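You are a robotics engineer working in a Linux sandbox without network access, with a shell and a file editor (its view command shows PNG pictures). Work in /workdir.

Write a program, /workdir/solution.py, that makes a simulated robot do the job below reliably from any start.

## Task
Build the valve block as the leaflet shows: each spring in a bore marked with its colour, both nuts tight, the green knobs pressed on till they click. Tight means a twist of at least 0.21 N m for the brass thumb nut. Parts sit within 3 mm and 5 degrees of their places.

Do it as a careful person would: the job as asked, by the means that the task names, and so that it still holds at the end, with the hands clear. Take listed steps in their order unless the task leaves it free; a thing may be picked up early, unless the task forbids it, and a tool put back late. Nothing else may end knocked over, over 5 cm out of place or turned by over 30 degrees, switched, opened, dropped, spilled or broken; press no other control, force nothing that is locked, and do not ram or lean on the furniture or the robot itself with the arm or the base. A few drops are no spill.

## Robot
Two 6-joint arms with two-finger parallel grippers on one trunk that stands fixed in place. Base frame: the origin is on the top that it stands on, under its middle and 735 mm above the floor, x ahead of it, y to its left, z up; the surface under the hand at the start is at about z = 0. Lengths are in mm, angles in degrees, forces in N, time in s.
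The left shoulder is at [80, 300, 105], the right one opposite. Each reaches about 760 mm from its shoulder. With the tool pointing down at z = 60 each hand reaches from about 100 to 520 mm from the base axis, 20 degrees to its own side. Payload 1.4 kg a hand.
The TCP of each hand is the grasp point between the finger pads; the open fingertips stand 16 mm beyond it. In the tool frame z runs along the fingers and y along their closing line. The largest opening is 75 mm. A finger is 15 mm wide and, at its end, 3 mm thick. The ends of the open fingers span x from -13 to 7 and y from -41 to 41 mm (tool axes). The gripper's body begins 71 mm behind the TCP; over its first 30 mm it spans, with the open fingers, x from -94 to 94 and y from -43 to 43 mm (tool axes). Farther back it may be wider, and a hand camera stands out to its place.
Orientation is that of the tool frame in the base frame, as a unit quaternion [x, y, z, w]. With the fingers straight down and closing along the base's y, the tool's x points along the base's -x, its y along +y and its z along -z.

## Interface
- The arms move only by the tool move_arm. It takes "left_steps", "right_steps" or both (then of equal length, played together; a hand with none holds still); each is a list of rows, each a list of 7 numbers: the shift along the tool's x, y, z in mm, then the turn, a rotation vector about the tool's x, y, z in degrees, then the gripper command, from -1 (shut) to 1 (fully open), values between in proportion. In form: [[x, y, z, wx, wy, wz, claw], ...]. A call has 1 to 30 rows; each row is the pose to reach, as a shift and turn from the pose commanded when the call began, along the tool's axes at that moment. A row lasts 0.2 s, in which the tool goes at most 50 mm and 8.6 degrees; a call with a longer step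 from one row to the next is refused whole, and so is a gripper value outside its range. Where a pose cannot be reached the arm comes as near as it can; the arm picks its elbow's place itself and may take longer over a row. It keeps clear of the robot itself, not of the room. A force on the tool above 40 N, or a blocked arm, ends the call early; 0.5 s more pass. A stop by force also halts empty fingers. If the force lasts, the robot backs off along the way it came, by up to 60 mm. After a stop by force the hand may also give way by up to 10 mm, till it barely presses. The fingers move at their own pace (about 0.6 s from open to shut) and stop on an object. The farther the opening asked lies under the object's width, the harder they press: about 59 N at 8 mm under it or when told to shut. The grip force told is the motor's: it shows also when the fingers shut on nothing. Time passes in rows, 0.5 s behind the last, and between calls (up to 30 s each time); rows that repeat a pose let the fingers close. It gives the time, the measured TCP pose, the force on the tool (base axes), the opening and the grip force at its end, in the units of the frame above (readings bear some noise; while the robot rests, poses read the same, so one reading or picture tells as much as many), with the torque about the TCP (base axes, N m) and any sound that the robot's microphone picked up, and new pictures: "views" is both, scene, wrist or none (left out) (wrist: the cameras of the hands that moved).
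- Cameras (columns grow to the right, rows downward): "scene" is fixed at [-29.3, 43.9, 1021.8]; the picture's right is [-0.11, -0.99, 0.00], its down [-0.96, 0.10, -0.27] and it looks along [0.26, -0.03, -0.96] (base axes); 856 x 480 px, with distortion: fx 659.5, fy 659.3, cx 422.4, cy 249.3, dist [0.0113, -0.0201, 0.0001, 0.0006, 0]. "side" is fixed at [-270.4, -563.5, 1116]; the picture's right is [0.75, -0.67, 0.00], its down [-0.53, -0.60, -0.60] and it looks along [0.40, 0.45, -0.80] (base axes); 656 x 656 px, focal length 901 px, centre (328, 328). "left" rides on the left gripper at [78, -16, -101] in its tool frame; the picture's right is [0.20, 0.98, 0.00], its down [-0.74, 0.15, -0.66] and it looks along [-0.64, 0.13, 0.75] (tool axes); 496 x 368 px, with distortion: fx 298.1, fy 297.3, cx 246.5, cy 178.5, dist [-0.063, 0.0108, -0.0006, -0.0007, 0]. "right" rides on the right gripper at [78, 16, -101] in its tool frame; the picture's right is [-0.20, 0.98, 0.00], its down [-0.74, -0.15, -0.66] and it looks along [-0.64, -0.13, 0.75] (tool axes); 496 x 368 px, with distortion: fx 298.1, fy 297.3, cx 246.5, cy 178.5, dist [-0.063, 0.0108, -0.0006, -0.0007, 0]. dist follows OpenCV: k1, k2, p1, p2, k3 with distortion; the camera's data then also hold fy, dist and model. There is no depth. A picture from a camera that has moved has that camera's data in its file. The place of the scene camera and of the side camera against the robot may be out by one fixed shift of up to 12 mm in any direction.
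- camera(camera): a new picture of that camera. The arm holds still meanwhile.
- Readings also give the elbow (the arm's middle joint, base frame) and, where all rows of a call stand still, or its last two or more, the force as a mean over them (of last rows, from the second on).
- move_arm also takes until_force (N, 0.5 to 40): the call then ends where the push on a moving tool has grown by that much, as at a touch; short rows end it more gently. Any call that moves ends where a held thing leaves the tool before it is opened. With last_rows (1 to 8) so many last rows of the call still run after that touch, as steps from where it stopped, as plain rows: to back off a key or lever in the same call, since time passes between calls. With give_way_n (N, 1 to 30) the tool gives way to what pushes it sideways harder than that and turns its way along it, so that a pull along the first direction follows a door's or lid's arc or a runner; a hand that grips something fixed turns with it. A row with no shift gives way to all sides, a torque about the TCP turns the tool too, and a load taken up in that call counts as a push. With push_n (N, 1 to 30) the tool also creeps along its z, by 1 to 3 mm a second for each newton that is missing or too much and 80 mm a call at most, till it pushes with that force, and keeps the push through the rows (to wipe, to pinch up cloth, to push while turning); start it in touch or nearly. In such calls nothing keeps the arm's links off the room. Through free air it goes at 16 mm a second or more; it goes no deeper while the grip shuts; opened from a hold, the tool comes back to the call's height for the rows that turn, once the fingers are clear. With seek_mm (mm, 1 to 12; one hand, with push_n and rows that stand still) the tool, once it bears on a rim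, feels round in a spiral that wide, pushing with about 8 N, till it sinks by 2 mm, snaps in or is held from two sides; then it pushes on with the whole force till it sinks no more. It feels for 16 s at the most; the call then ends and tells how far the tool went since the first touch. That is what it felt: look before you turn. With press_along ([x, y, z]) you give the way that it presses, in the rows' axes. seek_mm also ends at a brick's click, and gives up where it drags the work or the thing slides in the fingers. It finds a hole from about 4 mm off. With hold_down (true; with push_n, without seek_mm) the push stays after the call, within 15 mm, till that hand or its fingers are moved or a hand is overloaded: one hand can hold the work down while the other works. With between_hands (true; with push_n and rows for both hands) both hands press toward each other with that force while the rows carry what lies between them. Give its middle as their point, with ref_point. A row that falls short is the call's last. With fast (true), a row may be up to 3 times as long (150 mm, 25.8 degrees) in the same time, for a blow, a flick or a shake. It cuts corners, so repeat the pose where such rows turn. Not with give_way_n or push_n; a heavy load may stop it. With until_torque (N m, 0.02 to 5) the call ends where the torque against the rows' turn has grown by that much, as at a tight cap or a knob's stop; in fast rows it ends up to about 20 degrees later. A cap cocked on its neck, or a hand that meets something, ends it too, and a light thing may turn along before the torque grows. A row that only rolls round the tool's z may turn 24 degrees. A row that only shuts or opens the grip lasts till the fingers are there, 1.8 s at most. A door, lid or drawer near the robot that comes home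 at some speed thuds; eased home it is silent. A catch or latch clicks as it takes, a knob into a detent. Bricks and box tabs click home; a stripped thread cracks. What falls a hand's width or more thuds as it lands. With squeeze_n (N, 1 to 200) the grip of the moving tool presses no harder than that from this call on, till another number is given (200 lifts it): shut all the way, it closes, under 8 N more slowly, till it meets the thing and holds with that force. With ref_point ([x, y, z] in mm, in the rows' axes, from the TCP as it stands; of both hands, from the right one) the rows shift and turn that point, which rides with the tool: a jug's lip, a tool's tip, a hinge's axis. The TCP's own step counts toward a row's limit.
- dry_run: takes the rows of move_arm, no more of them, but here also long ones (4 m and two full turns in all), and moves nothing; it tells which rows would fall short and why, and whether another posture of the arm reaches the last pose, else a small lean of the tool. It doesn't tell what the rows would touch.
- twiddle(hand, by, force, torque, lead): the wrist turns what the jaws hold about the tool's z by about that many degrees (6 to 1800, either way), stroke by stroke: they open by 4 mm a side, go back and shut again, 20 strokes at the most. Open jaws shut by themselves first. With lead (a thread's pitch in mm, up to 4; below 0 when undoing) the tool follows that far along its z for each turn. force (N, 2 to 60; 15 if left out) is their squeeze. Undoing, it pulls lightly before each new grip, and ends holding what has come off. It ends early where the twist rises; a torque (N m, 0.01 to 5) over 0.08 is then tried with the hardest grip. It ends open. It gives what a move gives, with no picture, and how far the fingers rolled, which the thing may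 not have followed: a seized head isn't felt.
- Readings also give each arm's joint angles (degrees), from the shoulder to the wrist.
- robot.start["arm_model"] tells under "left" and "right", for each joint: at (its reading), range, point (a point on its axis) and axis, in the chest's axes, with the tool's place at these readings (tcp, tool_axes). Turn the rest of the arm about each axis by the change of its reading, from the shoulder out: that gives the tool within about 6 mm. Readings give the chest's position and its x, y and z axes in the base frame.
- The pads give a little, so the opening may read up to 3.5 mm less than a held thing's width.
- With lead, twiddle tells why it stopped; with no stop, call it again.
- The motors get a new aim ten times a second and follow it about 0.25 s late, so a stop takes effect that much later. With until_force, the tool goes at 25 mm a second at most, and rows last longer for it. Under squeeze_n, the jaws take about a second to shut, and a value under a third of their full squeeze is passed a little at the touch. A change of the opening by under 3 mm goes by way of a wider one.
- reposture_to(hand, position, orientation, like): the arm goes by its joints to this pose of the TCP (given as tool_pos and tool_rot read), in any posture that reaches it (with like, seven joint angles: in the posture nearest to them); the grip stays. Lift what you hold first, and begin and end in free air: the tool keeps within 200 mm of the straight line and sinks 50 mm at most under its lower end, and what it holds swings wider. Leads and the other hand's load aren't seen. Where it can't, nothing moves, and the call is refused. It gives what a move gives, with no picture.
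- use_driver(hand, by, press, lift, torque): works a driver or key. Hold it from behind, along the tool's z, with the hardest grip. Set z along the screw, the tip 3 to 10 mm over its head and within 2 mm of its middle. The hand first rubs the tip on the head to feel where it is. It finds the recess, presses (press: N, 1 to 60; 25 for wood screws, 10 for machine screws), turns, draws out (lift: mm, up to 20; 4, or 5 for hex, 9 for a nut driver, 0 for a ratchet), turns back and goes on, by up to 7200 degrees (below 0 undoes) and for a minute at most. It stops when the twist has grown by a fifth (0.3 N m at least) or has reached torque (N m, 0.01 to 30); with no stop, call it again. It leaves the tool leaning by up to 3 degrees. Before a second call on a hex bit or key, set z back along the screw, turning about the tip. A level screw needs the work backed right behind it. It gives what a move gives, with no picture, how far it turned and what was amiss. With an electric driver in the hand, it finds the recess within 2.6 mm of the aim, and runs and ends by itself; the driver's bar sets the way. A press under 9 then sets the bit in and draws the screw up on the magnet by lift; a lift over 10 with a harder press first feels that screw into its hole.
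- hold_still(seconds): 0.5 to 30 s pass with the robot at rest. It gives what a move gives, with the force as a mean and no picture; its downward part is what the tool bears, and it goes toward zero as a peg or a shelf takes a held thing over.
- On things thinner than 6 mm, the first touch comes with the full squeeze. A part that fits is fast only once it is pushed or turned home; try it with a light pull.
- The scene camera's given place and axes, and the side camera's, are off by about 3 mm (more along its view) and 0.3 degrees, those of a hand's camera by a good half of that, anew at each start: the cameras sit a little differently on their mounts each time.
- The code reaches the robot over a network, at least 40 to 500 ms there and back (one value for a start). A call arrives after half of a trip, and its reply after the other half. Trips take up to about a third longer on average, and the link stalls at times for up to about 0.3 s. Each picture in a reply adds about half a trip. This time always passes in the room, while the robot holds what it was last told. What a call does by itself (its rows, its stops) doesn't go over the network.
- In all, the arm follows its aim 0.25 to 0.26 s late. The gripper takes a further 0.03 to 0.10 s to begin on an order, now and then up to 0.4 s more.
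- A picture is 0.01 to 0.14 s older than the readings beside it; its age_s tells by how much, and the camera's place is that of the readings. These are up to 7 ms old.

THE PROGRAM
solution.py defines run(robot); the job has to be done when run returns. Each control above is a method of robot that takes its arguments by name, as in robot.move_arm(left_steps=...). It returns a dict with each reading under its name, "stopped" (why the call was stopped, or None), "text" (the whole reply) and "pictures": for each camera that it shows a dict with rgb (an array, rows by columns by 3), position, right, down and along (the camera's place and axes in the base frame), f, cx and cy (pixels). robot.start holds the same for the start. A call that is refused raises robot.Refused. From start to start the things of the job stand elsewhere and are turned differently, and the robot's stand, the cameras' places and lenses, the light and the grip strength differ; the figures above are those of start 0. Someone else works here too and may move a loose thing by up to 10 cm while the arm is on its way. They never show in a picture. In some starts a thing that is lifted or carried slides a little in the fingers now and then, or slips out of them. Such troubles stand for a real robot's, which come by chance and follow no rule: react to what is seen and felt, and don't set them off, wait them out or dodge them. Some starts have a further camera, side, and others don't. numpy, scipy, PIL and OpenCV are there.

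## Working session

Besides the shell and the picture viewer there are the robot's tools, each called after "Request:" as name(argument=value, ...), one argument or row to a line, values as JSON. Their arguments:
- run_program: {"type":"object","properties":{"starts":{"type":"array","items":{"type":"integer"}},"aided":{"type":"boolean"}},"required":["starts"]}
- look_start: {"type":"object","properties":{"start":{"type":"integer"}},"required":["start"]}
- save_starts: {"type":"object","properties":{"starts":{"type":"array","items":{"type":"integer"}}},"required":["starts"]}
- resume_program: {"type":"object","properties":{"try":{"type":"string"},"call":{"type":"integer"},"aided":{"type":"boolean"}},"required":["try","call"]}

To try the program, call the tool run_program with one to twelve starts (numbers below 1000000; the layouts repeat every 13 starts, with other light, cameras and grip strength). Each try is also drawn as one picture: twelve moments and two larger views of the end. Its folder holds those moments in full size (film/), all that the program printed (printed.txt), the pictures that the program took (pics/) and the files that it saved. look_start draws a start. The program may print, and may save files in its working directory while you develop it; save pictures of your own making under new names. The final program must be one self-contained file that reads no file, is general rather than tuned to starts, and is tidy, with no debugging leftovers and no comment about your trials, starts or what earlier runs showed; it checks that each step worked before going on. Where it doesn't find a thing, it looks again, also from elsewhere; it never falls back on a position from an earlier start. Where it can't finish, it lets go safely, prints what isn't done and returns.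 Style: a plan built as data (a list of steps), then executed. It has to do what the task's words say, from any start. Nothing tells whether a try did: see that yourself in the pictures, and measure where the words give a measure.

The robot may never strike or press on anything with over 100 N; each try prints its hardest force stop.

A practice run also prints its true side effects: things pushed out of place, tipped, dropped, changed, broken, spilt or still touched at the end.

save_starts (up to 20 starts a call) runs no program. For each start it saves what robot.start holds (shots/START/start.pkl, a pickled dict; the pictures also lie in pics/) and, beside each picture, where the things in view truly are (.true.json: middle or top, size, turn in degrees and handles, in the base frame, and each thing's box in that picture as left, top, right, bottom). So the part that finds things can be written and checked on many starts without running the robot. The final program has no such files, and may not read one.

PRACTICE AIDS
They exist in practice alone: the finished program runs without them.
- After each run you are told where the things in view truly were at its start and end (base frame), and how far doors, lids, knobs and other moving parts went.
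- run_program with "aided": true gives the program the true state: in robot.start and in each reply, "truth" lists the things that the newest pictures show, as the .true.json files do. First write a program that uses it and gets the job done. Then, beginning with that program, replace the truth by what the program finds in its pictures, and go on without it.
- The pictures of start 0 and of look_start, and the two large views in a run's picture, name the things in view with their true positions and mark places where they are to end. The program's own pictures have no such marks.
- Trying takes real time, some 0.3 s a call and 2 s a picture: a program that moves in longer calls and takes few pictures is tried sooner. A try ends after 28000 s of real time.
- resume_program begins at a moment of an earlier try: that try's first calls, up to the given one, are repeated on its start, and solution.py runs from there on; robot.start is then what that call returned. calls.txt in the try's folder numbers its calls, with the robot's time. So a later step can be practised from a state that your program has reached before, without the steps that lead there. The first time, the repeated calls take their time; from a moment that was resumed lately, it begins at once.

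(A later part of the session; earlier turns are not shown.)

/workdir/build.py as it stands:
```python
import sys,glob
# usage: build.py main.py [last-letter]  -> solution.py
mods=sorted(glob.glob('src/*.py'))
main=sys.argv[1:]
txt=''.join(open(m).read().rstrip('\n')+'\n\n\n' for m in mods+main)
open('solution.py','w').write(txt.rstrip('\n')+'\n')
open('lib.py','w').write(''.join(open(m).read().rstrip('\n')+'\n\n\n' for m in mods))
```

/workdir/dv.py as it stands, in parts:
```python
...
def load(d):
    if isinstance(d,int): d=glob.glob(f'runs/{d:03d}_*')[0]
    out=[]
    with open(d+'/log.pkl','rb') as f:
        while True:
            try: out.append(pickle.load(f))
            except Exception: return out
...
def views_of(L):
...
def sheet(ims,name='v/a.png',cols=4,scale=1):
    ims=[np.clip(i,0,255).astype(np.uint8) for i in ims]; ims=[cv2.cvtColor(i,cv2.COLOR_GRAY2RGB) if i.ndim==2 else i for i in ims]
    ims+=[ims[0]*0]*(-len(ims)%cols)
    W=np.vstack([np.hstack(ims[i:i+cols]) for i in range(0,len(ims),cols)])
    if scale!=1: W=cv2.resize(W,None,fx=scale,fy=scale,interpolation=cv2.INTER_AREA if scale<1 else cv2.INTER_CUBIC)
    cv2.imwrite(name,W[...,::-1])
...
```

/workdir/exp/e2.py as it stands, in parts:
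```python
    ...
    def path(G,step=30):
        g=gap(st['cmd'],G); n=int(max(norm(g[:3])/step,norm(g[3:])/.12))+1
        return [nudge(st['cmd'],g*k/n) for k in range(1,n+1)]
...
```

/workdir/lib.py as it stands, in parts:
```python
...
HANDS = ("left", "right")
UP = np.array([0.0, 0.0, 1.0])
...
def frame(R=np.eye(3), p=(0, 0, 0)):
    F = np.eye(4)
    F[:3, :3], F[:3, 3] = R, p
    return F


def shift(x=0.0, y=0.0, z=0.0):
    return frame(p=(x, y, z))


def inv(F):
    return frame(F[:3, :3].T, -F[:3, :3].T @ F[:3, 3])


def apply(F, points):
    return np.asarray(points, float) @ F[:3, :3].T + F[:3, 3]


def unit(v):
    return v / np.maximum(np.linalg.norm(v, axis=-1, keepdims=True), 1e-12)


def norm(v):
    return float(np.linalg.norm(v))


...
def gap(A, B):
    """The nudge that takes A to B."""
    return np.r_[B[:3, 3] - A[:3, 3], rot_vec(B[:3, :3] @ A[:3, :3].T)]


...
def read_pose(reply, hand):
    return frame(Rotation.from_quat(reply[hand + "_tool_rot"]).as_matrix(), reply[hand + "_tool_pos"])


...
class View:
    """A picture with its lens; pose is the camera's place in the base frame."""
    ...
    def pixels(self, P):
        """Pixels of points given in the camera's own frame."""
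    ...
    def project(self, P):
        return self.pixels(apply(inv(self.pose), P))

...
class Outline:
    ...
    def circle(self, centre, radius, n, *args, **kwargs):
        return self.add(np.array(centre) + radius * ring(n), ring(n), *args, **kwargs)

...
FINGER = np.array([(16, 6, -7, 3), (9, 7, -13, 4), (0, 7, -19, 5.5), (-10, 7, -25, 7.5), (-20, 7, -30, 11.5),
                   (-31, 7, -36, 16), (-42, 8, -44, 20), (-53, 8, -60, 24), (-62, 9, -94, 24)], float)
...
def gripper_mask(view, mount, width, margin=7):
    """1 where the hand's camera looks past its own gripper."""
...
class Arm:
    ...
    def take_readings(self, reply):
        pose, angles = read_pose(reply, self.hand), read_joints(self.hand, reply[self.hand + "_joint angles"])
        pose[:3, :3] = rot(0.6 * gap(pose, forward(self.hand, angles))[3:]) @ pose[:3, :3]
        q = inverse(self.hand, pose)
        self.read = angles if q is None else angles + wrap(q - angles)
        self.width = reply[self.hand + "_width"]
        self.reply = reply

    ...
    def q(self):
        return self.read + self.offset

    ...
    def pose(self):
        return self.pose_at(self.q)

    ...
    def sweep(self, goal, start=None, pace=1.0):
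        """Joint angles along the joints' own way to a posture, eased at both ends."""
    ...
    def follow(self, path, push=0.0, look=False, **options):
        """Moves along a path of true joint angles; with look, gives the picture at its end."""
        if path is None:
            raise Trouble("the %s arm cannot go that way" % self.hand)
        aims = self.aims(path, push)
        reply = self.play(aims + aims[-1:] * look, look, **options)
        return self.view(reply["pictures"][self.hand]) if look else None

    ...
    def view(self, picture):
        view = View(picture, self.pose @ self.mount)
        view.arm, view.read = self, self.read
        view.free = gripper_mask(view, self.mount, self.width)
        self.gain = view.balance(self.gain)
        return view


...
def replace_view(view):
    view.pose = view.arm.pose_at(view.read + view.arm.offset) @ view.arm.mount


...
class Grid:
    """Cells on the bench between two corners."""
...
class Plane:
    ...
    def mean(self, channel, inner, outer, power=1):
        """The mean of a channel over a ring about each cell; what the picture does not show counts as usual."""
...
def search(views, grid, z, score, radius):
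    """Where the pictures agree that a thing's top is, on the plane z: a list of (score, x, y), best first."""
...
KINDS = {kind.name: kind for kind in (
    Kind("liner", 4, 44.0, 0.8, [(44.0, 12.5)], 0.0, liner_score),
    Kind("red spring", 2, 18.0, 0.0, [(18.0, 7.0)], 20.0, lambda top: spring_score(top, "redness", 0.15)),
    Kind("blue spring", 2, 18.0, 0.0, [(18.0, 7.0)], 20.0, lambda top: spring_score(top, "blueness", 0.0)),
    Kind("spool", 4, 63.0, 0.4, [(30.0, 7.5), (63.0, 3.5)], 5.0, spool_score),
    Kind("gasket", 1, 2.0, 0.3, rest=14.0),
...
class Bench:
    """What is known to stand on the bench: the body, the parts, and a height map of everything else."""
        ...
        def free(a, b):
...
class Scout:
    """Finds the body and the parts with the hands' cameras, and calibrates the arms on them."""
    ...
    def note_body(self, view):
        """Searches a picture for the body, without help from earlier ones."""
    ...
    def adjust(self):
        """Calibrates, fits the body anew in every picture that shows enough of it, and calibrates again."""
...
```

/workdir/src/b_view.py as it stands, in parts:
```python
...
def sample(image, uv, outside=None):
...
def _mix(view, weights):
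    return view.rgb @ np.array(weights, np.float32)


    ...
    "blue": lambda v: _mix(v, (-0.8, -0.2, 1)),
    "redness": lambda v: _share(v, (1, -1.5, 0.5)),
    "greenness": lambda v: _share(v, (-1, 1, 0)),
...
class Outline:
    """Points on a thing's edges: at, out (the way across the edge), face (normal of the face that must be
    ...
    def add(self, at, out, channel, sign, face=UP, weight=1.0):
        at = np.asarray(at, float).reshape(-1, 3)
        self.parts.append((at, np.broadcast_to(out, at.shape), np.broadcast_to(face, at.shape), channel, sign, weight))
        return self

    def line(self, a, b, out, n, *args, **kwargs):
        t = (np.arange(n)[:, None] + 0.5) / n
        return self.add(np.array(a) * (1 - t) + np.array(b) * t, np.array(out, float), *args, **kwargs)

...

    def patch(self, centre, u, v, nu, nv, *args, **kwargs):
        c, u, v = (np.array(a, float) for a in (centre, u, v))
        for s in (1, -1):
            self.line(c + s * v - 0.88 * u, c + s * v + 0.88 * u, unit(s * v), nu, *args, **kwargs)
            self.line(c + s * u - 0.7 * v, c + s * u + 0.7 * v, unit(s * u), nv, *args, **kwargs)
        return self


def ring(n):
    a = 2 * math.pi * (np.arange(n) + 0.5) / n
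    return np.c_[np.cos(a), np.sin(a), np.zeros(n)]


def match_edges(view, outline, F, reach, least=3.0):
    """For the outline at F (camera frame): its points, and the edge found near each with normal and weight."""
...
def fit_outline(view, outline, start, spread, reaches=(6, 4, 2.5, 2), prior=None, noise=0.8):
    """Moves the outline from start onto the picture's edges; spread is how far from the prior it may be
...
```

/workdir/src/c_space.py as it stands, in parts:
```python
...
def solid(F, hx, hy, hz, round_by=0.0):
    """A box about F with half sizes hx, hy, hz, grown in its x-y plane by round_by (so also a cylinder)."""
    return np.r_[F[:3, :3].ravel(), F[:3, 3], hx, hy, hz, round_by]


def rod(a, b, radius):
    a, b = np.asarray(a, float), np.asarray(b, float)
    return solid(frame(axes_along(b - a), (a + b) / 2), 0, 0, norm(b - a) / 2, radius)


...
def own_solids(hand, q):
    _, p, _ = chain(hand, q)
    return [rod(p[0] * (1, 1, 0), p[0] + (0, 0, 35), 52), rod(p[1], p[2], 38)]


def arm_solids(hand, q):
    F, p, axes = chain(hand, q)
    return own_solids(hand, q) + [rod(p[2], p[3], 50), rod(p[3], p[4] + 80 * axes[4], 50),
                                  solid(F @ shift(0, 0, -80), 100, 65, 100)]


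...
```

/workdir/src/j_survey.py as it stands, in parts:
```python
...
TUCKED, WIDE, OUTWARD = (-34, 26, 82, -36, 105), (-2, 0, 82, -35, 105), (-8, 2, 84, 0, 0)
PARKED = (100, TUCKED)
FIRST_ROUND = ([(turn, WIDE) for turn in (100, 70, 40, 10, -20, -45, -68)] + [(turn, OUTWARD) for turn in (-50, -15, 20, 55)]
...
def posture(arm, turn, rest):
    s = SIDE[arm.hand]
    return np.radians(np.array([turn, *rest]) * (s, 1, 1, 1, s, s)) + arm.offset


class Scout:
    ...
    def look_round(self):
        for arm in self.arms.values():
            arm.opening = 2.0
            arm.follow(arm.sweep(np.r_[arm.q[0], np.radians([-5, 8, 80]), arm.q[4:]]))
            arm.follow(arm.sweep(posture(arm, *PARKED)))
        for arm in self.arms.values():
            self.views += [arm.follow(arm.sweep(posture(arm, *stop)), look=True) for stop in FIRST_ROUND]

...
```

Request:
run_program(
  starts=[0,4,5,8,10,11],
)

```text
start 0: the program ran to its end; ended at 274 s after 83 calls; force stops 0; side effects: none; picture: runs/009_start0/film.png
truly, at the start (base frame, mm): valve liner middle [322.0, 127.0, 22.0], turned -74.0 degrees; valve spring middle [230.0, -148.0, 29.0], turned -95.0 degrees; valve spool middle [286.0, -114.0, 37.0], turned -95.0 degrees; valve liner middle [376.0, -85.0, 22.0], turned 2.0 degrees; valve spring middle [234.0, -109.0, 29.0], turned -95.0 degrees; valve spool middle [282.0, -153.0, 37.0], turned -95.0 degrees; valve liner middle [226.0, 389.0, 22.0], turned -151.0 degrees; valve spring middle [227.0, -188.0, 29.0], turned -95.0 degrees; valve spool middle [278.0, -193.0, 37.0], turned -95.0 degrees; valve liner middle [307.0, 34.0, 22.0], turned -86.0 degrees; valve spring middle [223.0, -228.0, 29.0], turned -95.0 degrees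; valve spool middle [275.0, -233.0, 37.0], turned -95.0 degrees; fibre gasket middle [297.0, 285.0, 15.0], turned -92.0 degrees; valve cover middle [238.0, 251.0, 21.0], turned 178.0 degrees; spool knob middle [224.0, 231.0, 8.0], turned -61.0 degrees; spool knob middle [-17.0, -150.0, 8.0], turned -164.0 degrees
truly, at the end (base frame, mm): valve liner middle [322.0, 127.0, 22.0], turned -74.0 degrees; valve spring middle [230.0, -148.0, 29.0], turned -95.0 degrees; valve spool middle [286.0, -114.0, 37.0], turned -95.0 degrees; valve liner middle [376.0, -85.0, 22.0], turned 2.0 degrees; valve spring middle [234.0, -109.0, 29.0], turned -95.0 degrees; valve spool middle [282.0, -153.0, 37.0], turned -95.0 degrees; valve liner middle [226.0, 389.0, 22.0], turned -151.0 degrees; valve spring middle [227.0, -188.0, 29.0], turned -95.0 degrees; valve spool middle [278.0, -193.0, 37.0], turned -95.0 degrees; valve liner middle [307.0, 34.0, 22.0], turned -86.0 degrees; valve spring middle [223.0, -228.0, 29.0], turned -95.0 degrees; valve spool middle [275.0, -233.0, 37.0], turned -95.0 degrees; fibre gasket middle [297.0, 285.0, 15.0], turned -92.0 degrees; valve cover middle [238.0, 251.0, 21.0], turned 178.0 degrees; spool knob middle [224.0, 231.0, 8.0], turned -61.0 degrees; spool knob middle [-17.0, -150.0, 8.0], turned -164.0 degrees
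gasket 0.72 294.0 284.0 90
cover 0.88 238.0 248.0 0
gasket 0.7 294.0 284.0 90
cover 0.84 238.0 252.0 0

start 4: the program ran to its end; ended at 282 s after 82 calls; force stops 0; side effects: none; picture: runs/009_start4/film.png
truly, at the start (base frame, mm): valve liner middle [431.0, 64.0, 22.0], turned -148.0 degrees; valve spring middle [269.0, -207.0, 29.0], turned -94.0 degrees; valve spool middle [324.0, -170.0, 37.0], turned -94.0 degrees; valve liner middle [331.0, -36.0, 22.0], turned 67.0 degrees; valve spring middle [272.0, -167.0, 29.0], turned -94.0 degrees; valve spool middle [321.0, -210.0, 37.0], turned -94.0 degrees; valve liner middle [145.0, 259.0, 22.0], turned -118.0 degrees; valve spring middle [267.0, -247.0, 29.0], turned -94.0 degrees; valve spool middle [319.0, -250.0, 37.0], turned -94.0 degrees; valve liner middle [360.0, 396.0, 22.0], turned 55.0 degrees; valve spring middle [265.0, -287.0, 29.0], turned -94.0 degrees; valve spool middle [316.0, -290.0, 37.0], turned -94.0 degrees; fibre gasket middle [364.0, 189.0, 30.0], turned -91.0 degrees; valve cover middle [446.0, 293.0, 17.0], turned 10.0 degrees; spool knob middle [133.0, 47.0, 8.0], turned -152.0 degrees; spool knob middle [370.0, -109.0, 8.0], turned -90.0 degrees
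truly, at the end (base frame, mm): valve liner middle [431.0, 64.0, 22.0], turned -148.0 degrees; valve spring middle [269.0, -207.0, 29.0], turned -94.0 degrees; valve spool middle [324.0, -170.0, 37.0], turned -94.0 degrees; valve liner middle [331.0, -36.0, 22.0], turned 67.0 degrees; valve spring middle [272.0, -167.0, 29.0], turned -94.0 degrees; valve spool middle [321.0, -210.0, 37.0], turned -94.0 degrees; valve liner middle [145.0, 259.0, 22.0], turned -118.0 degrees; valve spring middle [267.0, -247.0, 29.0], turned -94.0 degrees; valve spool middle [319.0, -250.0, 37.0], turned -94.0 degrees; valve liner middle [360.0, 396.0, 22.0], turned 55.0 degrees; valve spring middle [265.0, -287.0, 29.0], turned -94.0 degrees; valve spool middle [316.0, -290.0, 37.0], turned -94.0 degrees; fibre gasket middle [364.0, 189.0, 30.0], turned -91.0 degrees; valve cover middle [446.0, 293.0, 17.0], turned 10.0 degrees; spool knob middle [133.0, 47.0, 8.0], turned -152.0 degrees; spool knob middle [370.0, -109.0, 8.0], turned -90.0 degrees
gasket 0.36 370.0 180.0 96
cover 0.91 446.0 296.0 12
gasket 0.29 374.0 168.0 99
cover 0.9 446.0 296.0 12

start 5: the program crashed; ended at 176 s after 52 calls; force stops 0; side effects: none; picture: runs/009_start5/film.png
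truly, at the start (base frame, mm): valve liner middle [173.0, -152.0, 22.0], turned 137.0 degrees; valve spring middle [252.0, -412.0, 29.0], turned -105.0 degrees; valve spool middle [313.0, -387.0, 37.0], turned -105.0 degrees; valve liner middle [404.0, -118.0, 22.0], turned -130.0 degrees; valve spring middle [263.0, -373.0, 29.0], turned -105.0 degrees; valve spool middle [303.0, -426.0, 37.0], turned -105.0 degrees; valve liner middle [188.0, -38.0, 22.0], turned -126.0 degrees; valve spring middle [242.0, -451.0, 29.0], turned -105.0 degrees; valve spool middle [292.0, -464.0, 37.0], turned -105.0 degrees; valve liner middle [247.0, 139.0, 22.0], turned 95.0 degrees; valve spring middle [232.0, -489.0, 29.0], turned -105.0 degrees; valve spool middle [282.0, -503.0, 37.0], turned -105.0 degrees; fibre gasket middle [343.0, 43.0, 15.0], turned -84.0 degrees; valve cover middle [112.0, 39.0, 6.0], turned 88.0 degrees; spool knob middle [406.0, -473.0, 8.0], turned 165.0 degrees; spool knob middle [204.0, -224.0, 8.0], turned 15.0 degrees
truly, at the end (base frame, mm): valve liner middle [173.0, -152.0, 22.0], turned 137.0 degrees; valve spring middle [252.0, -412.0, 29.0], turned -105.0 degrees; valve spool middle [313.0, -387.0, 37.0], turned -105.0 degrees; valve liner middle [404.0, -118.0, 22.0], turned -130.0 degrees; valve spring middle [263.0, -373.0, 29.0], turned -105.0 degrees; valve spool middle [303.0, -426.0, 37.0], turned -105.0 degrees; valve liner middle [188.0, -38.0, 22.0], turned -126.0 degrees; valve spring middle [242.0, -451.0, 29.0], turned -105.0 degrees; valve spool middle [292.0, -464.0, 37.0], turned -105.0 degrees; valve liner middle [247.0, 139.0, 22.0], turned 95.0 degrees; valve spring middle [232.0, -489.0, 29.0], turned -105.0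 degrees; valve spool middle [282.0, -503.0, 37.0], turned -105.0 degrees; fibre gasket middle [343.0, 43.0, 15.0], turned -84.0 degrees; valve cover middle [112.0, 39.0, 6.0], turned 88.0 degrees; spool knob middle [406.0, -473.0, 8.0], turned 165.0 degrees; spool knob middle [204.0, -224.0, 8.0], turned 15.0 degrees
gasket 0.54 338.0 40.0 96
cover 0.98 106.0 32.0 90
Traceback (most recent call last):
  File "solution.py", line 1183, in run
    sc.study_body(a); sc.adjust()
    ~~~~~~~~~~~~~^^^
  File "solution.py", line 1145, in study_body
    self.views.append(self.go(arm, q, look=True))
                      ~~~~~~~^^^^^^^^^^^^^^^^^^^
  File "solution.py", line 1087, in go
    return arm.follow(self.bench.way(arm, goal), look=look)
           ~~~~~~~~~~^^^^^^^^^^^^^^^^^^^^^^^^^^^^^^^^^^^^^^
  File "solution.py", line 604, in follow
    reply = self.play(aims + aims[-1:] * look, look, **options)
  File "solution.py", line 586, in play
    raise Trouble("the %s arm was stopped: %s" % (self.hand, reply["stopped"] or "out of reach"))
<run_path>.Trouble: the left arm was stopped: out of reach

start 8: the program ran to its end; ended at 294 s after 82 calls; force stops 0; side effects: none; picture: runs/009_start8/film.png
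truly, at the start (base frame, mm): valve liner middle [223.0, 276.0, 22.0], turned 97.0 degrees; valve spring middle [331.0, -208.0, 29.0], turned -94.0 degrees; valve spool middle [385.0, -172.0, 37.0], turned -94.0 degrees; valve liner middle [272.0, 231.0, 22.0], turned 0.0 degrees; valve spring middle [334.0, -168.0, 29.0], turned -94.0 degrees; valve spool middle [382.0, -212.0, 37.0], turned -94.0 degrees; valve liner middle [180.0, 328.0, 22.0], turned -61.0 degrees; valve spring middle [328.0, -248.0, 29.0], turned -94.0 degrees; valve spool middle [379.0, -252.0, 37.0], turned -94.0 degrees; valve liner middle [495.0, 317.0, 22.0], turned 149.0 degrees; valve spring middle [325.0, -288.0, 29.0], turned -94.0 degrees; valve spool middle [376.0, -292.0, 37.0], turned -94.0 degrees; fibre gasket middle [334.0, 188.0, 15.0], turned -93.0 degrees; valve cover middle [450.0, 25.0, 15.0], turned -94.0 degrees; spool knob middle [416.0, -77.0, 11.0], turned 27.0 degrees; spool knob middle [376.0, -400.0, 8.0], turned -99.0 degrees
truly, at the end (base frame, mm): valve liner middle [223.0, 276.0, 22.0], turned 97.0 degrees; valve spring middle [331.0, -208.0, 29.0], turned -94.0 degrees; valve spool middle [385.0, -172.0, 37.0], turned -94.0 degrees; valve liner middle [272.0, 231.0, 22.0], turned 0.0 degrees; valve spring middle [334.0, -168.0, 29.0], turned -94.0 degrees; valve spool middle [382.0, -212.0, 37.0], turned -94.0 degrees; valve liner middle [180.0, 328.0, 22.0], turned -61.0 degrees; valve spring middle [328.0, -248.0, 29.0], turned -94.0 degrees; valve spool middle [379.0, -252.0, 37.0], turned -94.0 degrees; valve liner middle [495.0, 317.0, 22.0], turned 149.0 degrees; valve spring middle [325.0, -288.0, 29.0], turned -94.0 degrees; valve spool middle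 [376.0, -292.0, 37.0], turned -94.0 degrees; fibre gasket middle [334.0, 188.0, 15.0], turned -93.0 degrees; valve cover middle [450.0, 25.0, 15.0], turned -94.0 degrees; spool knob middle [416.0, -77.0, 11.0], turned 27.0 degrees; spool knob middle [376.0, -400.0, 8.0], turned -99.0 degrees
gasket 0.9 334.0 188.0 87
cover 0.52 442.0 24.0 87
gasket 0.78 334.0 188.0 87
cover 0.5 -130.0 -740.0 177

start 10: the program ran to its end; ended at 282 s after 85 calls; force stops 0; side effects: none; picture: runs/009_start10/film.png
truly, at the start (base frame, mm): valve liner middle [351.0, 266.0, 22.0], turned 108.0 degrees; valve spring middle [192.0, 28.0, 29.0], turned -70.0 degrees; valve spool middle [227.0, 84.0, 37.0], turned -70.0 degrees; valve liner middle [160.0, 299.0, 22.0], turned 24.0 degrees; valve spring middle [179.0, 66.0, 29.0], turned -70.0 degrees; valve spool middle [241.0, 46.0, 37.0], turned -70.0 degrees; valve liner middle [250.0, 669.0, 22.0], turned -144.0 degrees; valve spring middle [206.0, -9.0, 29.0], turned -70.0 degrees; valve spool middle [255.0, 9.0, 37.0], turned -70.0 degrees; valve liner middle [525.0, 592.0, 22.0], turned 43.0 degrees; valve spring middle [219.0, -47.0, 29.0], turned -70.0 degrees; valve spool middle [268.0, -29.0, 37.0], turned -70.0 degrees; fibre gasket middle [345.0, 535.0, 15.0], turned -82.0 degrees; valve cover middle [151.0, 528.0, 6.0], turned -72.0 degrees; spool knob middle [319.0, 379.0, 8.0], turned -50.0 degrees; spool knob middle [293.0, 156.0, 8.0], turned -87.0 degrees
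truly, at the end (base frame, mm): valve liner middle [351.0, 266.0, 22.0], turned 108.0 degrees; valve spring middle [192.0, 28.0, 29.0], turned -70.0 degrees; valve spool middle [227.0, 84.0, 37.0], turned -70.0 degrees; valve liner middle [160.0, 299.0, 22.0], turned 24.0 degrees; valve spring middle [179.0, 66.0, 29.0], turned -70.0 degrees; valve spool middle [241.0, 46.0, 37.0], turned -70.0 degrees; valve liner middle [250.0, 669.0, 22.0], turned -144.0 degrees; valve spring middle [206.0, -9.0, 29.0], turned -70.0 degrees; valve spool middle [255.0, 9.0, 37.0], turned -70.0 degrees; valve liner middle [525.0, 592.0, 22.0], turned 43.0 degrees; valve spring middle [219.0, -47.0, 29.0], turned -70.0 degrees; valve spool middle [268.0, -29.0, 37.0], turned -70.0 degrees; fibre gasket middle [345.0, 535.0, 15.0], turned -82.0 degrees; valve cover middle [151.0, 528.0, 6.0], turned -72.0 degrees; spool knob middle [319.0, 379.0, 8.0], turned -50.0 degrees; spool knob middle [293.0, 156.0, 8.0], turned -87.0 degrees
gasket 0.77 346.0 528.0 99
cover 0.94 150.0 528.0 108
gasket 0.76 342.0 536.0 99
cover 0.8 150.0 528.0 108

start 11: the program ran to its end; ended at 242 s after 77 calls; force stops 0; side effects: none; picture: runs/009_start11/film.png
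truly, at the start (base frame, mm): valve liner middle [113.0, 455.0, 22.0], turned 57.0 degrees; valve spring middle [234.0, -125.0, 29.0], turned -90.0 degrees; valve spool middle [286.0, -85.0, 37.0], turned -90.0 degrees; valve liner middle [337.0, 150.0, 22.0], turned 81.0 degrees; valve spring middle [234.0, -85.0, 29.0], turned -90.0 degrees; valve spool middle [286.0, -125.0, 37.0], turned -90.0 degrees; valve liner middle [399.0, 141.0, 22.0], turned 137.0 degrees; valve spring middle [234.0, -165.0, 29.0], turned -90.0 degrees; valve spool middle [286.0, -165.0, 37.0], turned -90.0 degrees; valve liner middle [345.0, 84.0, 22.0], turned 134.0 degrees; valve spring middle [234.0, -205.0, 29.0], turned -90.0 degrees; valve spool middle [286.0, -205.0, 37.0], turned -90.0 degrees; fibre gasket middle [351.0, 327.0, 15.0], turned -94.0 degrees; valve cover middle [265.0, 351.0, 6.0], turned 88.0 degrees; spool knob middle [365.0, -240.0, 8.0], turned 21.0 degrees; spool knob middle [400.0, -104.0, 8.0], turned 51.0 degrees
truly, at the end (base frame, mm): valve liner middle [113.0, 455.0, 22.0], turned 57.0 degrees; valve spring middle [234.0, -125.0, 29.0], turned -90.0 degrees; valve spool middle [286.0, -85.0, 37.0], turned -90.0 degrees; valve liner middle [337.0, 150.0, 22.0], turned 81.0 degrees; valve spring middle [234.0, -85.0, 29.0], turned -90.0 degrees; valve spool middle [286.0, -125.0, 37.0], turned -90.0 degrees; valve liner middle [399.0, 141.0, 22.0], turned 137.0 degrees; valve spring middle [234.0, -165.0, 29.0], turned -90.0 degrees; valve spool middle [286.0, -165.0, 37.0], turned -90.0 degrees; valve liner middle [345.0, 84.0, 22.0], turned 134.0 degrees; valve spring middle [234.0, -205.0, 29.0], turned -90.0 degrees; valve spool middle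 [286.0, -205.0, 37.0], turned -90.0 degrees; fibre gasket middle [351.0, 327.0, 15.0], turned -94.0 degrees; valve cover middle [265.0, 351.0, 6.0], turned 88.0 degrees; spool knob middle [365.0, -240.0, 8.0], turned 21.0 degrees; spool knob middle [400.0, -104.0, 8.0], turned 51.0 degrees
gasket 0.83 350.0 324.0 87
cover 0.96 262.0 352.0 90
gasket 0.77 350.0 328.0 87
cover 0.9 262.0 352.0 90
no view liner [112. 456.  22.]
no view nut [632. 220.   5.]
no view knob [74.  58.   7.5]
no view nut [ 142. -302.    5.]
```

```bash
cd /workdir
cat >> dv.py <<'E'
def replay(d,nsurvey=None):
    """calibrated scout from a log"""
    L=load(d); arms,V=views_of(L); b=Bench(arms); sc=Scout(b)
    tags=pickle.load(open(d+'/tags.pkl','rb')) if os.path.exists(d+'/tags.pkl') else []
    sc.views=[v for v in V if (not tags or v.n<tags[0][0])][:nsurvey]
    for v in sc.views: sc.note_body(v)
    sc.adjust(); sc.adjust()
    for v in V:
        replace_view(v); v.free=gripper_mask(v,v.arm.mount,v.width)
    return L,sc,V,tags
def crop(v,p,half=50,zoom=3,im=None):
    u=v.project(np.asarray(p,float)); M=np.array([[zoom,0,(half-u[0])*zoom],[0,zoom,(half-u[1])*zoom]])
    return cv2.warpAffine(v.rgb if im is None else im,M,(int(2*half*zoom),)*2,flags=cv2.INTER_CUBIC)
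E
python3 -c "
from dv import *
L=load('runs/009_start5'); 
for n,kw,r in L[-2:]: print(n,r['text'][:420].replace('\n',' | '), r['left_joint angles'])
ims=[]
for s in (0,11):
    L,sc,V,tags=replay(f'runs/009_start{s}'); B=sc.bench.body
    e=np.array([gap(B.pose,x.view.pose@x.seen) for x in sc.sightings if x.view.n>38])*[1,1,1,57,57,57]
    print(B.pose[:3,3],len(e),e.std(0),*[f'{np.degrees(a.offset).round(1)}{a.base.round()}{gap(a.given_mount,a.mount)[:3]}' for a in sc.arms.values()])
    seen={}
    for n,k,P in tags:
        v=[v for v in V if v.n==n][0]; seen[k]=seen.get(k,0)+1
        if KINDS[k].steps and seen[k]<=2: ims.append(crop(v,apply(P,(0,0,KINDS[k].height/2)),62 if k in('liner','spool') else 41.34,2 if k in('liner','spool') else 3)[:248,:248])
sheet(ims,cols=6)
"
```

```text
move_arm time: 174.5 | left_tool_pos: [188.2, -102.9, 173.3] | left_tool_rot: [0.317, 0.913, -0.104, 0.233] | left_ft_force: [-0.1, 3.2, -1.7] | left_torque: [0.02, 0.0, 0.02] | left_width: 2.4 | left_grasp_force: 0.0 | left_joint angles: [75.1, 18.5, 0.0, 73.6, 62.2, 105.1, 33.3] | left_elbow: [86.5, 199.3, 355.5] | left hand out of reach, approached as far as the arm can: row 17 (row 17: the arm would meet the other arm; short by 18.0 mm and [75.1, 18.5, 0.0, 73.6, 62.2, 105.1, 33.3]
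reposture_to time: 175.7 | left_tool_pos: [188.3, -102.7, 173.5] | left_tool_rot: [0.317, 0.914, -0.104, 0.233] | left_ft_force: [-0.4, -0.5, 0.4] | left_torque: [-0.02, 0.01, 0.02] | left_width: 2.4 | left_grasp_force: 0.0 | left_joint angles: [75.0, 18.5, 0.0, 73.6, 62.2, 105.0, 33.3] | left_elbow: [86.5, 199.3, 355.5] | right_tool_pos: [161.2, -487.8, 249.0] | right_tool_rot: [0.928, -0.162, 0.311, 0.124] | right_ft_force: [1.0, -0.5, -0.1] | right_t [75.0, 18.5, 0.0, 73.6, 62.2, 105.0, 33.3]
[210.92  50.13  49.5 ] 12 [0.65 0.91 0.36 0.27 0.21 0.16] [ 0.   0.2  0.5  1.7 -0.9 -0.5][10.  2. -2.][ 2.64 -3.2  -2.15] [ 0.4  0.3 -0.2 -1.  -1.6 -2.9][-6. -0. -2.][ 3.06  0.25 -3.3 ]
[261.43  99.69  49.5 ] 11 [0.7  0.74 0.67 0.18 0.17 0.15] [-0.4  0.1 -0.2 -0.6  3.2 -0.2][-3. -6. -1.][ 0.8  -1.78 -3.45] [ 0.7  0.3  0.2 -0.6 -2.3 -3. ][-2. -1. -2.][-0.7  -0.27  1.66]
```

View /workdir/v/a.png

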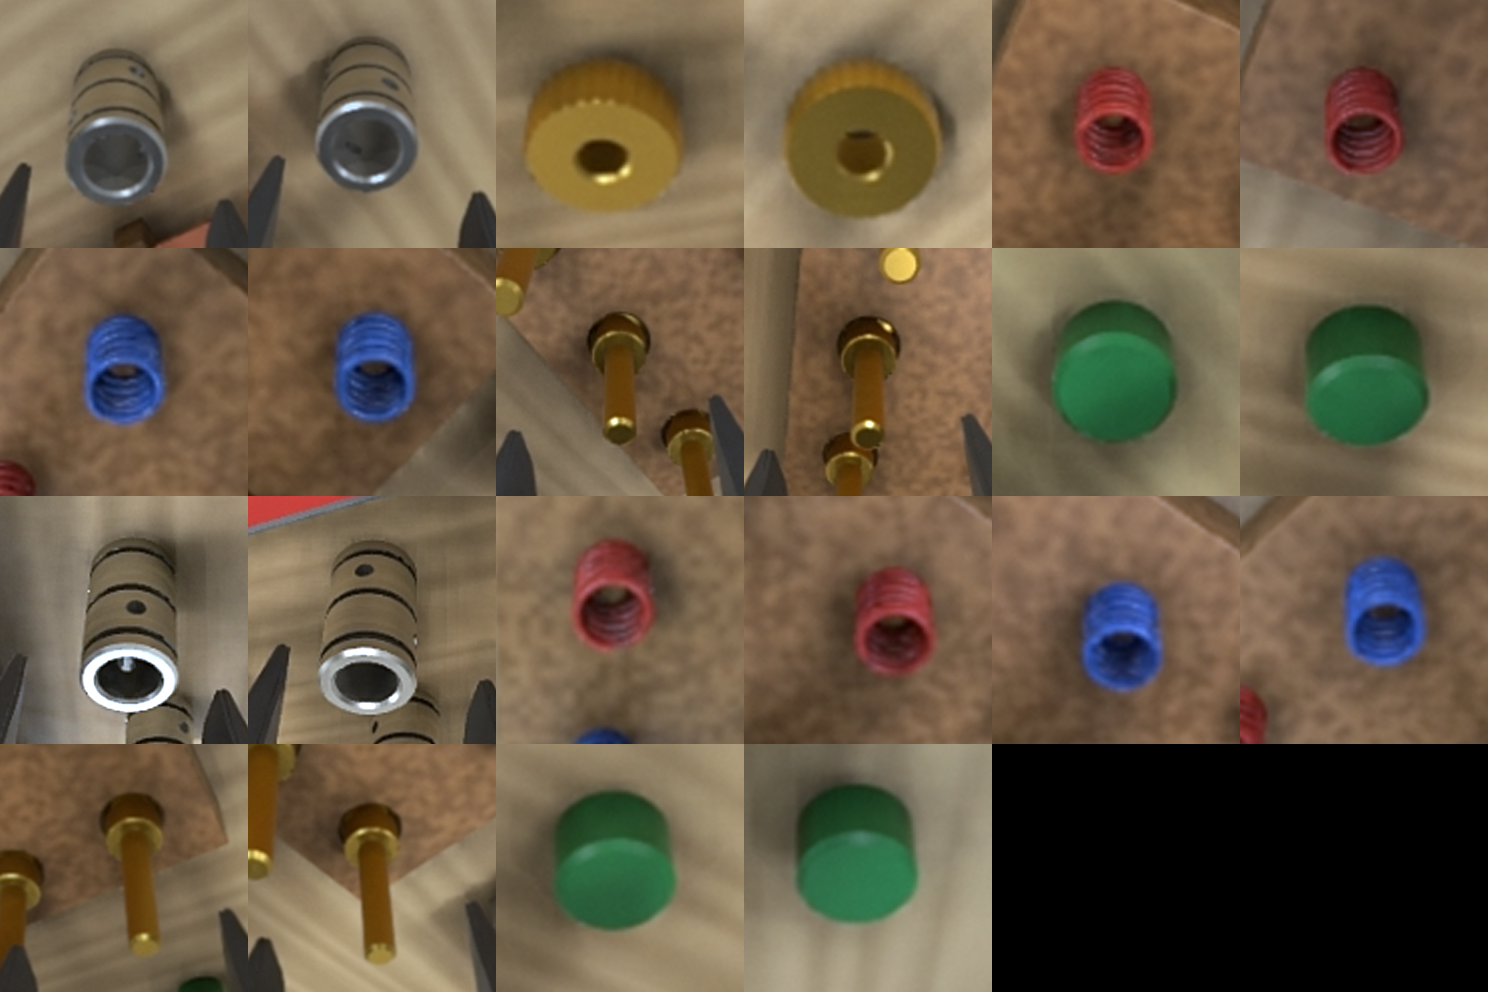

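```bash
cd /workdir && python3 - <<'E'
s=open('src/b_view.py').read()
s=s.replace('''    "redness":''','''    "brass": lambda v: _mix(v, (-0.2, 1, -1)),
    "redness":''')
s=s.replace('''    def patch(''','''    def cylinder(self, eye, low, high, radius, channel, sign=-1, ends=(True, True), weight=1.0):
        """The silhouette of a cylinder about the z axis, as seen from eye."""
        flat = eye * (1, 1, 0)
        toward, limit = unit(flat), radius / max(norm(flat), 1e-6)
        for s in (1, -1) if limit < 1 else ():
            out = limit * toward + s * math.sqrt(1 - limit ** 2) * np.cross(UP, toward)
            self.line(radius * out + low * UP, radius * out + high * UP, out, int((high - low) / 2.5) + 2, channel, sign,
                      unit(flat - radius * out), weight)
        around = ring(int(3 * radius) + 6)
        for z, way, wanted in zip((low, high), (-1, 1), ends):
            facing = (eye[2] - z) * way > 0
            rim = around[(around @ toward < limit) == facing]
            if wanted and len(rim):
                self.add(radius * rim + z * UP, rim, channel, sign, UP * np.sign(eye[2] - z), weight)
        return self

    def patch(''')
open('src/b_view.py','w').write(s)
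s=open('src/j_survey.py').read()
s=s.replace("PARKED = (100, TUCKED)","PARKED = (100, (-5, 8, 80, 0, 0))")
s=s.replace("arm.follow(arm.sweep(np.r_[arm.q[0], np.radians([-5, 8, 80]), arm.q[4:]]))","arm.follow(arm.sweep(np.r_[arm.q[0], posture(arm, *PARKED)[1:]]))")
open('src/j_survey.py','w').write(s)
s=open('src/c_space.py').read()
s=s.replace('''    return own_solids(hand, q) + [rod(p[2], p[3], 50), rod(p[3], p[4] + 80 * axes[4], 50),
                                  solid(F @ shift(0, 0, -80), 100, 65, 100)]''','''    return [own_solids(hand, q)[0], rod(p[1], p[2] + 40 * unit(p[2] - p[1]), 75), rod(p[2], p[3], 80),
            rod(p[3], p[4] + 80 * axes[4], 75), solid(F @ shift(0, 0, -80), 120, 85, 120)]''')
open('src/c_space.py','w').write(s)
E
python3 build.py; cat > t21.py <<'E'
from dv import *
D=[]
for s in (0,4,8,10,11):
    L,sc,V,tags=replay(f'runs/009_start{s}')
    for n,k,P in tags:
        v=[v for v in V if v.n==n][0]; v.hand=v.arm.hand; v.mount=v.arm.mount; del v.arm; v.cache={}; v.rgb=v.rgb.astype(np.float16); v.free=v.free.astype(np.uint8); D.append((s,k,P,v))
pickle.dump(D,open('close.pkl','wb'))
E
python3 t21.py; cat >> dv.py <<'E'
def closeups():
    D=pickle.load(open('close.pkl','rb'))
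    for s,k,P,v in D: v.rgb=v.rgb.astype(np.float32); v.free=v.free.astype(np.float32)
    return D
def residuals(v,o,F,reach=3):
    out=[]
    for part in o.parts:
        at,uv,n,w=match_edges(v,Outline([part]),inv(v.pose)@F,reach); m=w>.5
        if m.sum()<2: out.append(np.nan); continue
        P=apply(F,at[m]); out.append(np.median(((uv[m]-v.project(P))*n[m]).sum(1)*np.linalg.norm(P-v.pose[:3,3],axis=1)/298))
    return out
E
cat > t22.py <<'E'
from dv import *
D=closeups()
O={'knob':lambda e:Outline().cylinder(e,0,14,11,'green'),
'nut':lambda e:Outline().cylinder(e,0,10,14,'brass'),
'red spring':lambda e:Outline().cylinder(e,0.5,17.5,7,'red'),
'blue spring':lambda e:Outline().cylinder(e,0.5,17.5,7,'blue'),
'spool':lambda e:Outline().cylinder(e,32,62,3.5,'brass',ends=(0,1)),
}
ims=[]
for k,fo in O.items():
    R=[]
    for s,kk,P,v in D:
        if kk!=k: continue
        o=lambda F:fo(apply(inv(F),v.pose[:3,3]))
        f=fit_outline(v,o,P,(5,5,.05,1e-3,1e-3,1e-3),(8,5,3,2))
        r=residuals(v,o(f.pose),f.pose); e=apply(inv(f.pose),v.pose[:3,3])
        if f.count>15: R.append(r+[f.share,np.degrees(np.arccos(unit(e)[2]))])
    R=np.array([r for r in R if len(r)==len(R[0])]); print(k,len(R),np.nanmedian(R,0),np.nanstd(R,0))
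    if k=='nut': print(R[np.argsort(R[:,-1])])
# unwrap liners and spools along the near side
for k,r,H in (('liner',12.5,48),('spool',7.5,66)):
  n=0
  for s,kk,P,v in D:
    if kk!=k or (k=='liner' and s not in(11,8)): continue
    K=KINDS[k]
    if k=='liner':
        G=Grid(P[:2,3]-40,P[:2,3]+40,.5); c=search([v],G,44,liner_score,12.5)
        if not c: continue
        P=shift(c[0][1],c[0][2],0)
    else: P=fit_outline(v,lambda F:O[k](apply(inv(F),v.pose[:3,3])),P,(5,5,.05,1e-3,1e-3,1e-3),(8,5,3,2)).pose
    e=unit(apply(inv(P),v.pose[:3,3])*(1,1,0)); sd=np.cross(UP,e)
    zs=np.arange(70,-4,-1/6); us=np.arange(-15,15,1/6); U,Z=np.meshgrid(us,zs)
    pts=U[...,None]*sd+np.sqrt(np.maximum(r*r-U*U,0))[...,None]*e+Z[...,None]*UP
    im=np.clip(sample(v.rgb,v.project(apply(P,pts))),0,255).astype(np.uint8)
    for z in range(0,70,5): cv2.line(im,(0,(70-z)*6),(14 if z%10==0 else 7,(70-z)*6),(0,255,255),1)
    for u in range(-10,11,5): cv2.line(im,((u+15)*6,0),((u+15)*6,10),(0,255,255),1)
    ims.append(im); n+=1
    if n==5: break
sheet(ims,cols=10)
E
python3 t22.py 2>&1 | grep -v Warn
```

```text
knob 13 [-0.23 -0.29 -0.06 -0.73  0.57 40.32] [0.26 0.15 0.16 0.39 0.15 6.65]
nut 10 [-0.02 -0.03 -1.05 -0.13  0.61 27.7 ] [0.16 0.34 0.37 0.11 0.09 7.14]
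[[ 0.09  0.21 -0.94 -0.07  0.68 25.91]
 [-0.06 -0.67 -1.12 -0.2   0.52 27.04]
 [-0.39 -0.42 -1.43 -0.13  0.57 27.06]
 [-0.08 -0.17 -1.26 -0.11  0.63 27.11]
 [ 0.07  0.05 -1.16 -0.07  0.57 27.48]
 [-0.35 -0.05 -1.02 -0.22  0.58 27.92]
 [-0.13 -0.64 -1.09 -0.12  0.48 41.26]
 [ 0.04 -0.01 -0.56 -0.17  0.72 41.48]
 [ 0.06  0.47 -0.25 -0.04  0.8  41.61]
 [ 0.02  0.04 -0.38 -0.46  0.67 42.19]]
red spring 10 [-0.13 -0.21 -0.03 -1.03  0.66 25.77] [0.07 0.13 0.05 0.3  0.07 6.32]
blue spring 7 [-0.17 -0.1  -0.05 -0.88  0.72 26.5 ] [0.08 0.16 0.49 0.36 0.06 6.52]
spool 10 [ 0.1   0.14  0.05  0.97 34.89] [0.1  0.11 0.03 0.05 5.7 ]
```

View /workdir/v/a.png

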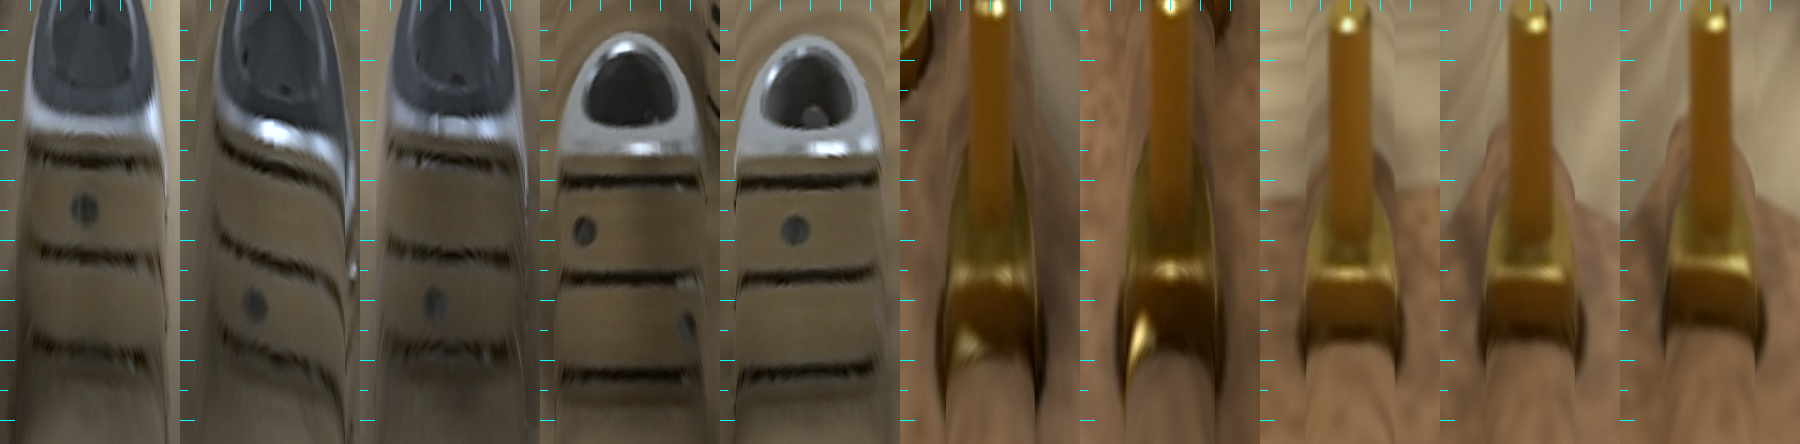

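```bash
cd /workdir && cat > t23.py <<'E'
from dv import *
ims=[]
L=load('runs/009_start11'); arms,V=views_of(L)
a=arms['left']
for w in (2,45,75):
    vs=[v for v in V if v.arm is a and abs(v.width-w)<2]
    if w==75:
        a.take_readings(L[0][2]); vs=[a.view(L[0][2]['pictures']['left'])]; vs[0].width=a.width
    im=np.median([v.rgb for v in vs],0); v=vs[0]
    z=3; big=np.clip(cv2.resize(im,None,fx=z,fy=z,interpolation=cv2.INTER_CUBIC)*1.5,0,255).astype(np.uint8)
    for s in (1,-1):
        for pts,c in (([(f,s*(v.width/2),zz) for zz,f,b,t in FINGER],(255,0,0)),([(f,s*(v.width/2+t),zz) for zz,f,b,t in FINGER],(0,255,0)),([(b,s*(v.width/2),zz) for zz,f,b,t in FINGER],(0,128,255))):
            for u in v.pixels(apply(inv(a.given_mount),pts)): cv2.circle(big,tuple(((u+.5)*z).astype(int).tolist()),2,c,-1)
    ims.append(big[100*z:300*z,60*z:440*z] if w>2 else big[100*z:300*z,60*z:440*z])
sheet(ims,cols=1,scale=.9)
M=[]
for s in (0,1,2,3,4,5,6,7,8,9,10,11,12,13,14,15,21,26,34,1000,5001):
    r=pickle.load(open(f'shots/{s}/start.pkl','rb'))
    M.append([gap(frame(),inv(read_pose(r,h))@View(r['pictures'][h]).pose)*[1,1,1,57.3,57.3,57.3] for h in HANDS])
M=np.array(M); print(M.mean(0),M.std(0))
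E
python3 t23.py
```

```text
[[  77.68  -16.16 -101.19  -34.34  -27.95   74.7 ]
 [  77.72   16.05 -101.29  -29.53  -36.25   96.82]] [[0.78 0.85 0.2  0.07 0.06 0.07]
 [0.15 0.22 0.13 0.09 0.06 0.08]]
```

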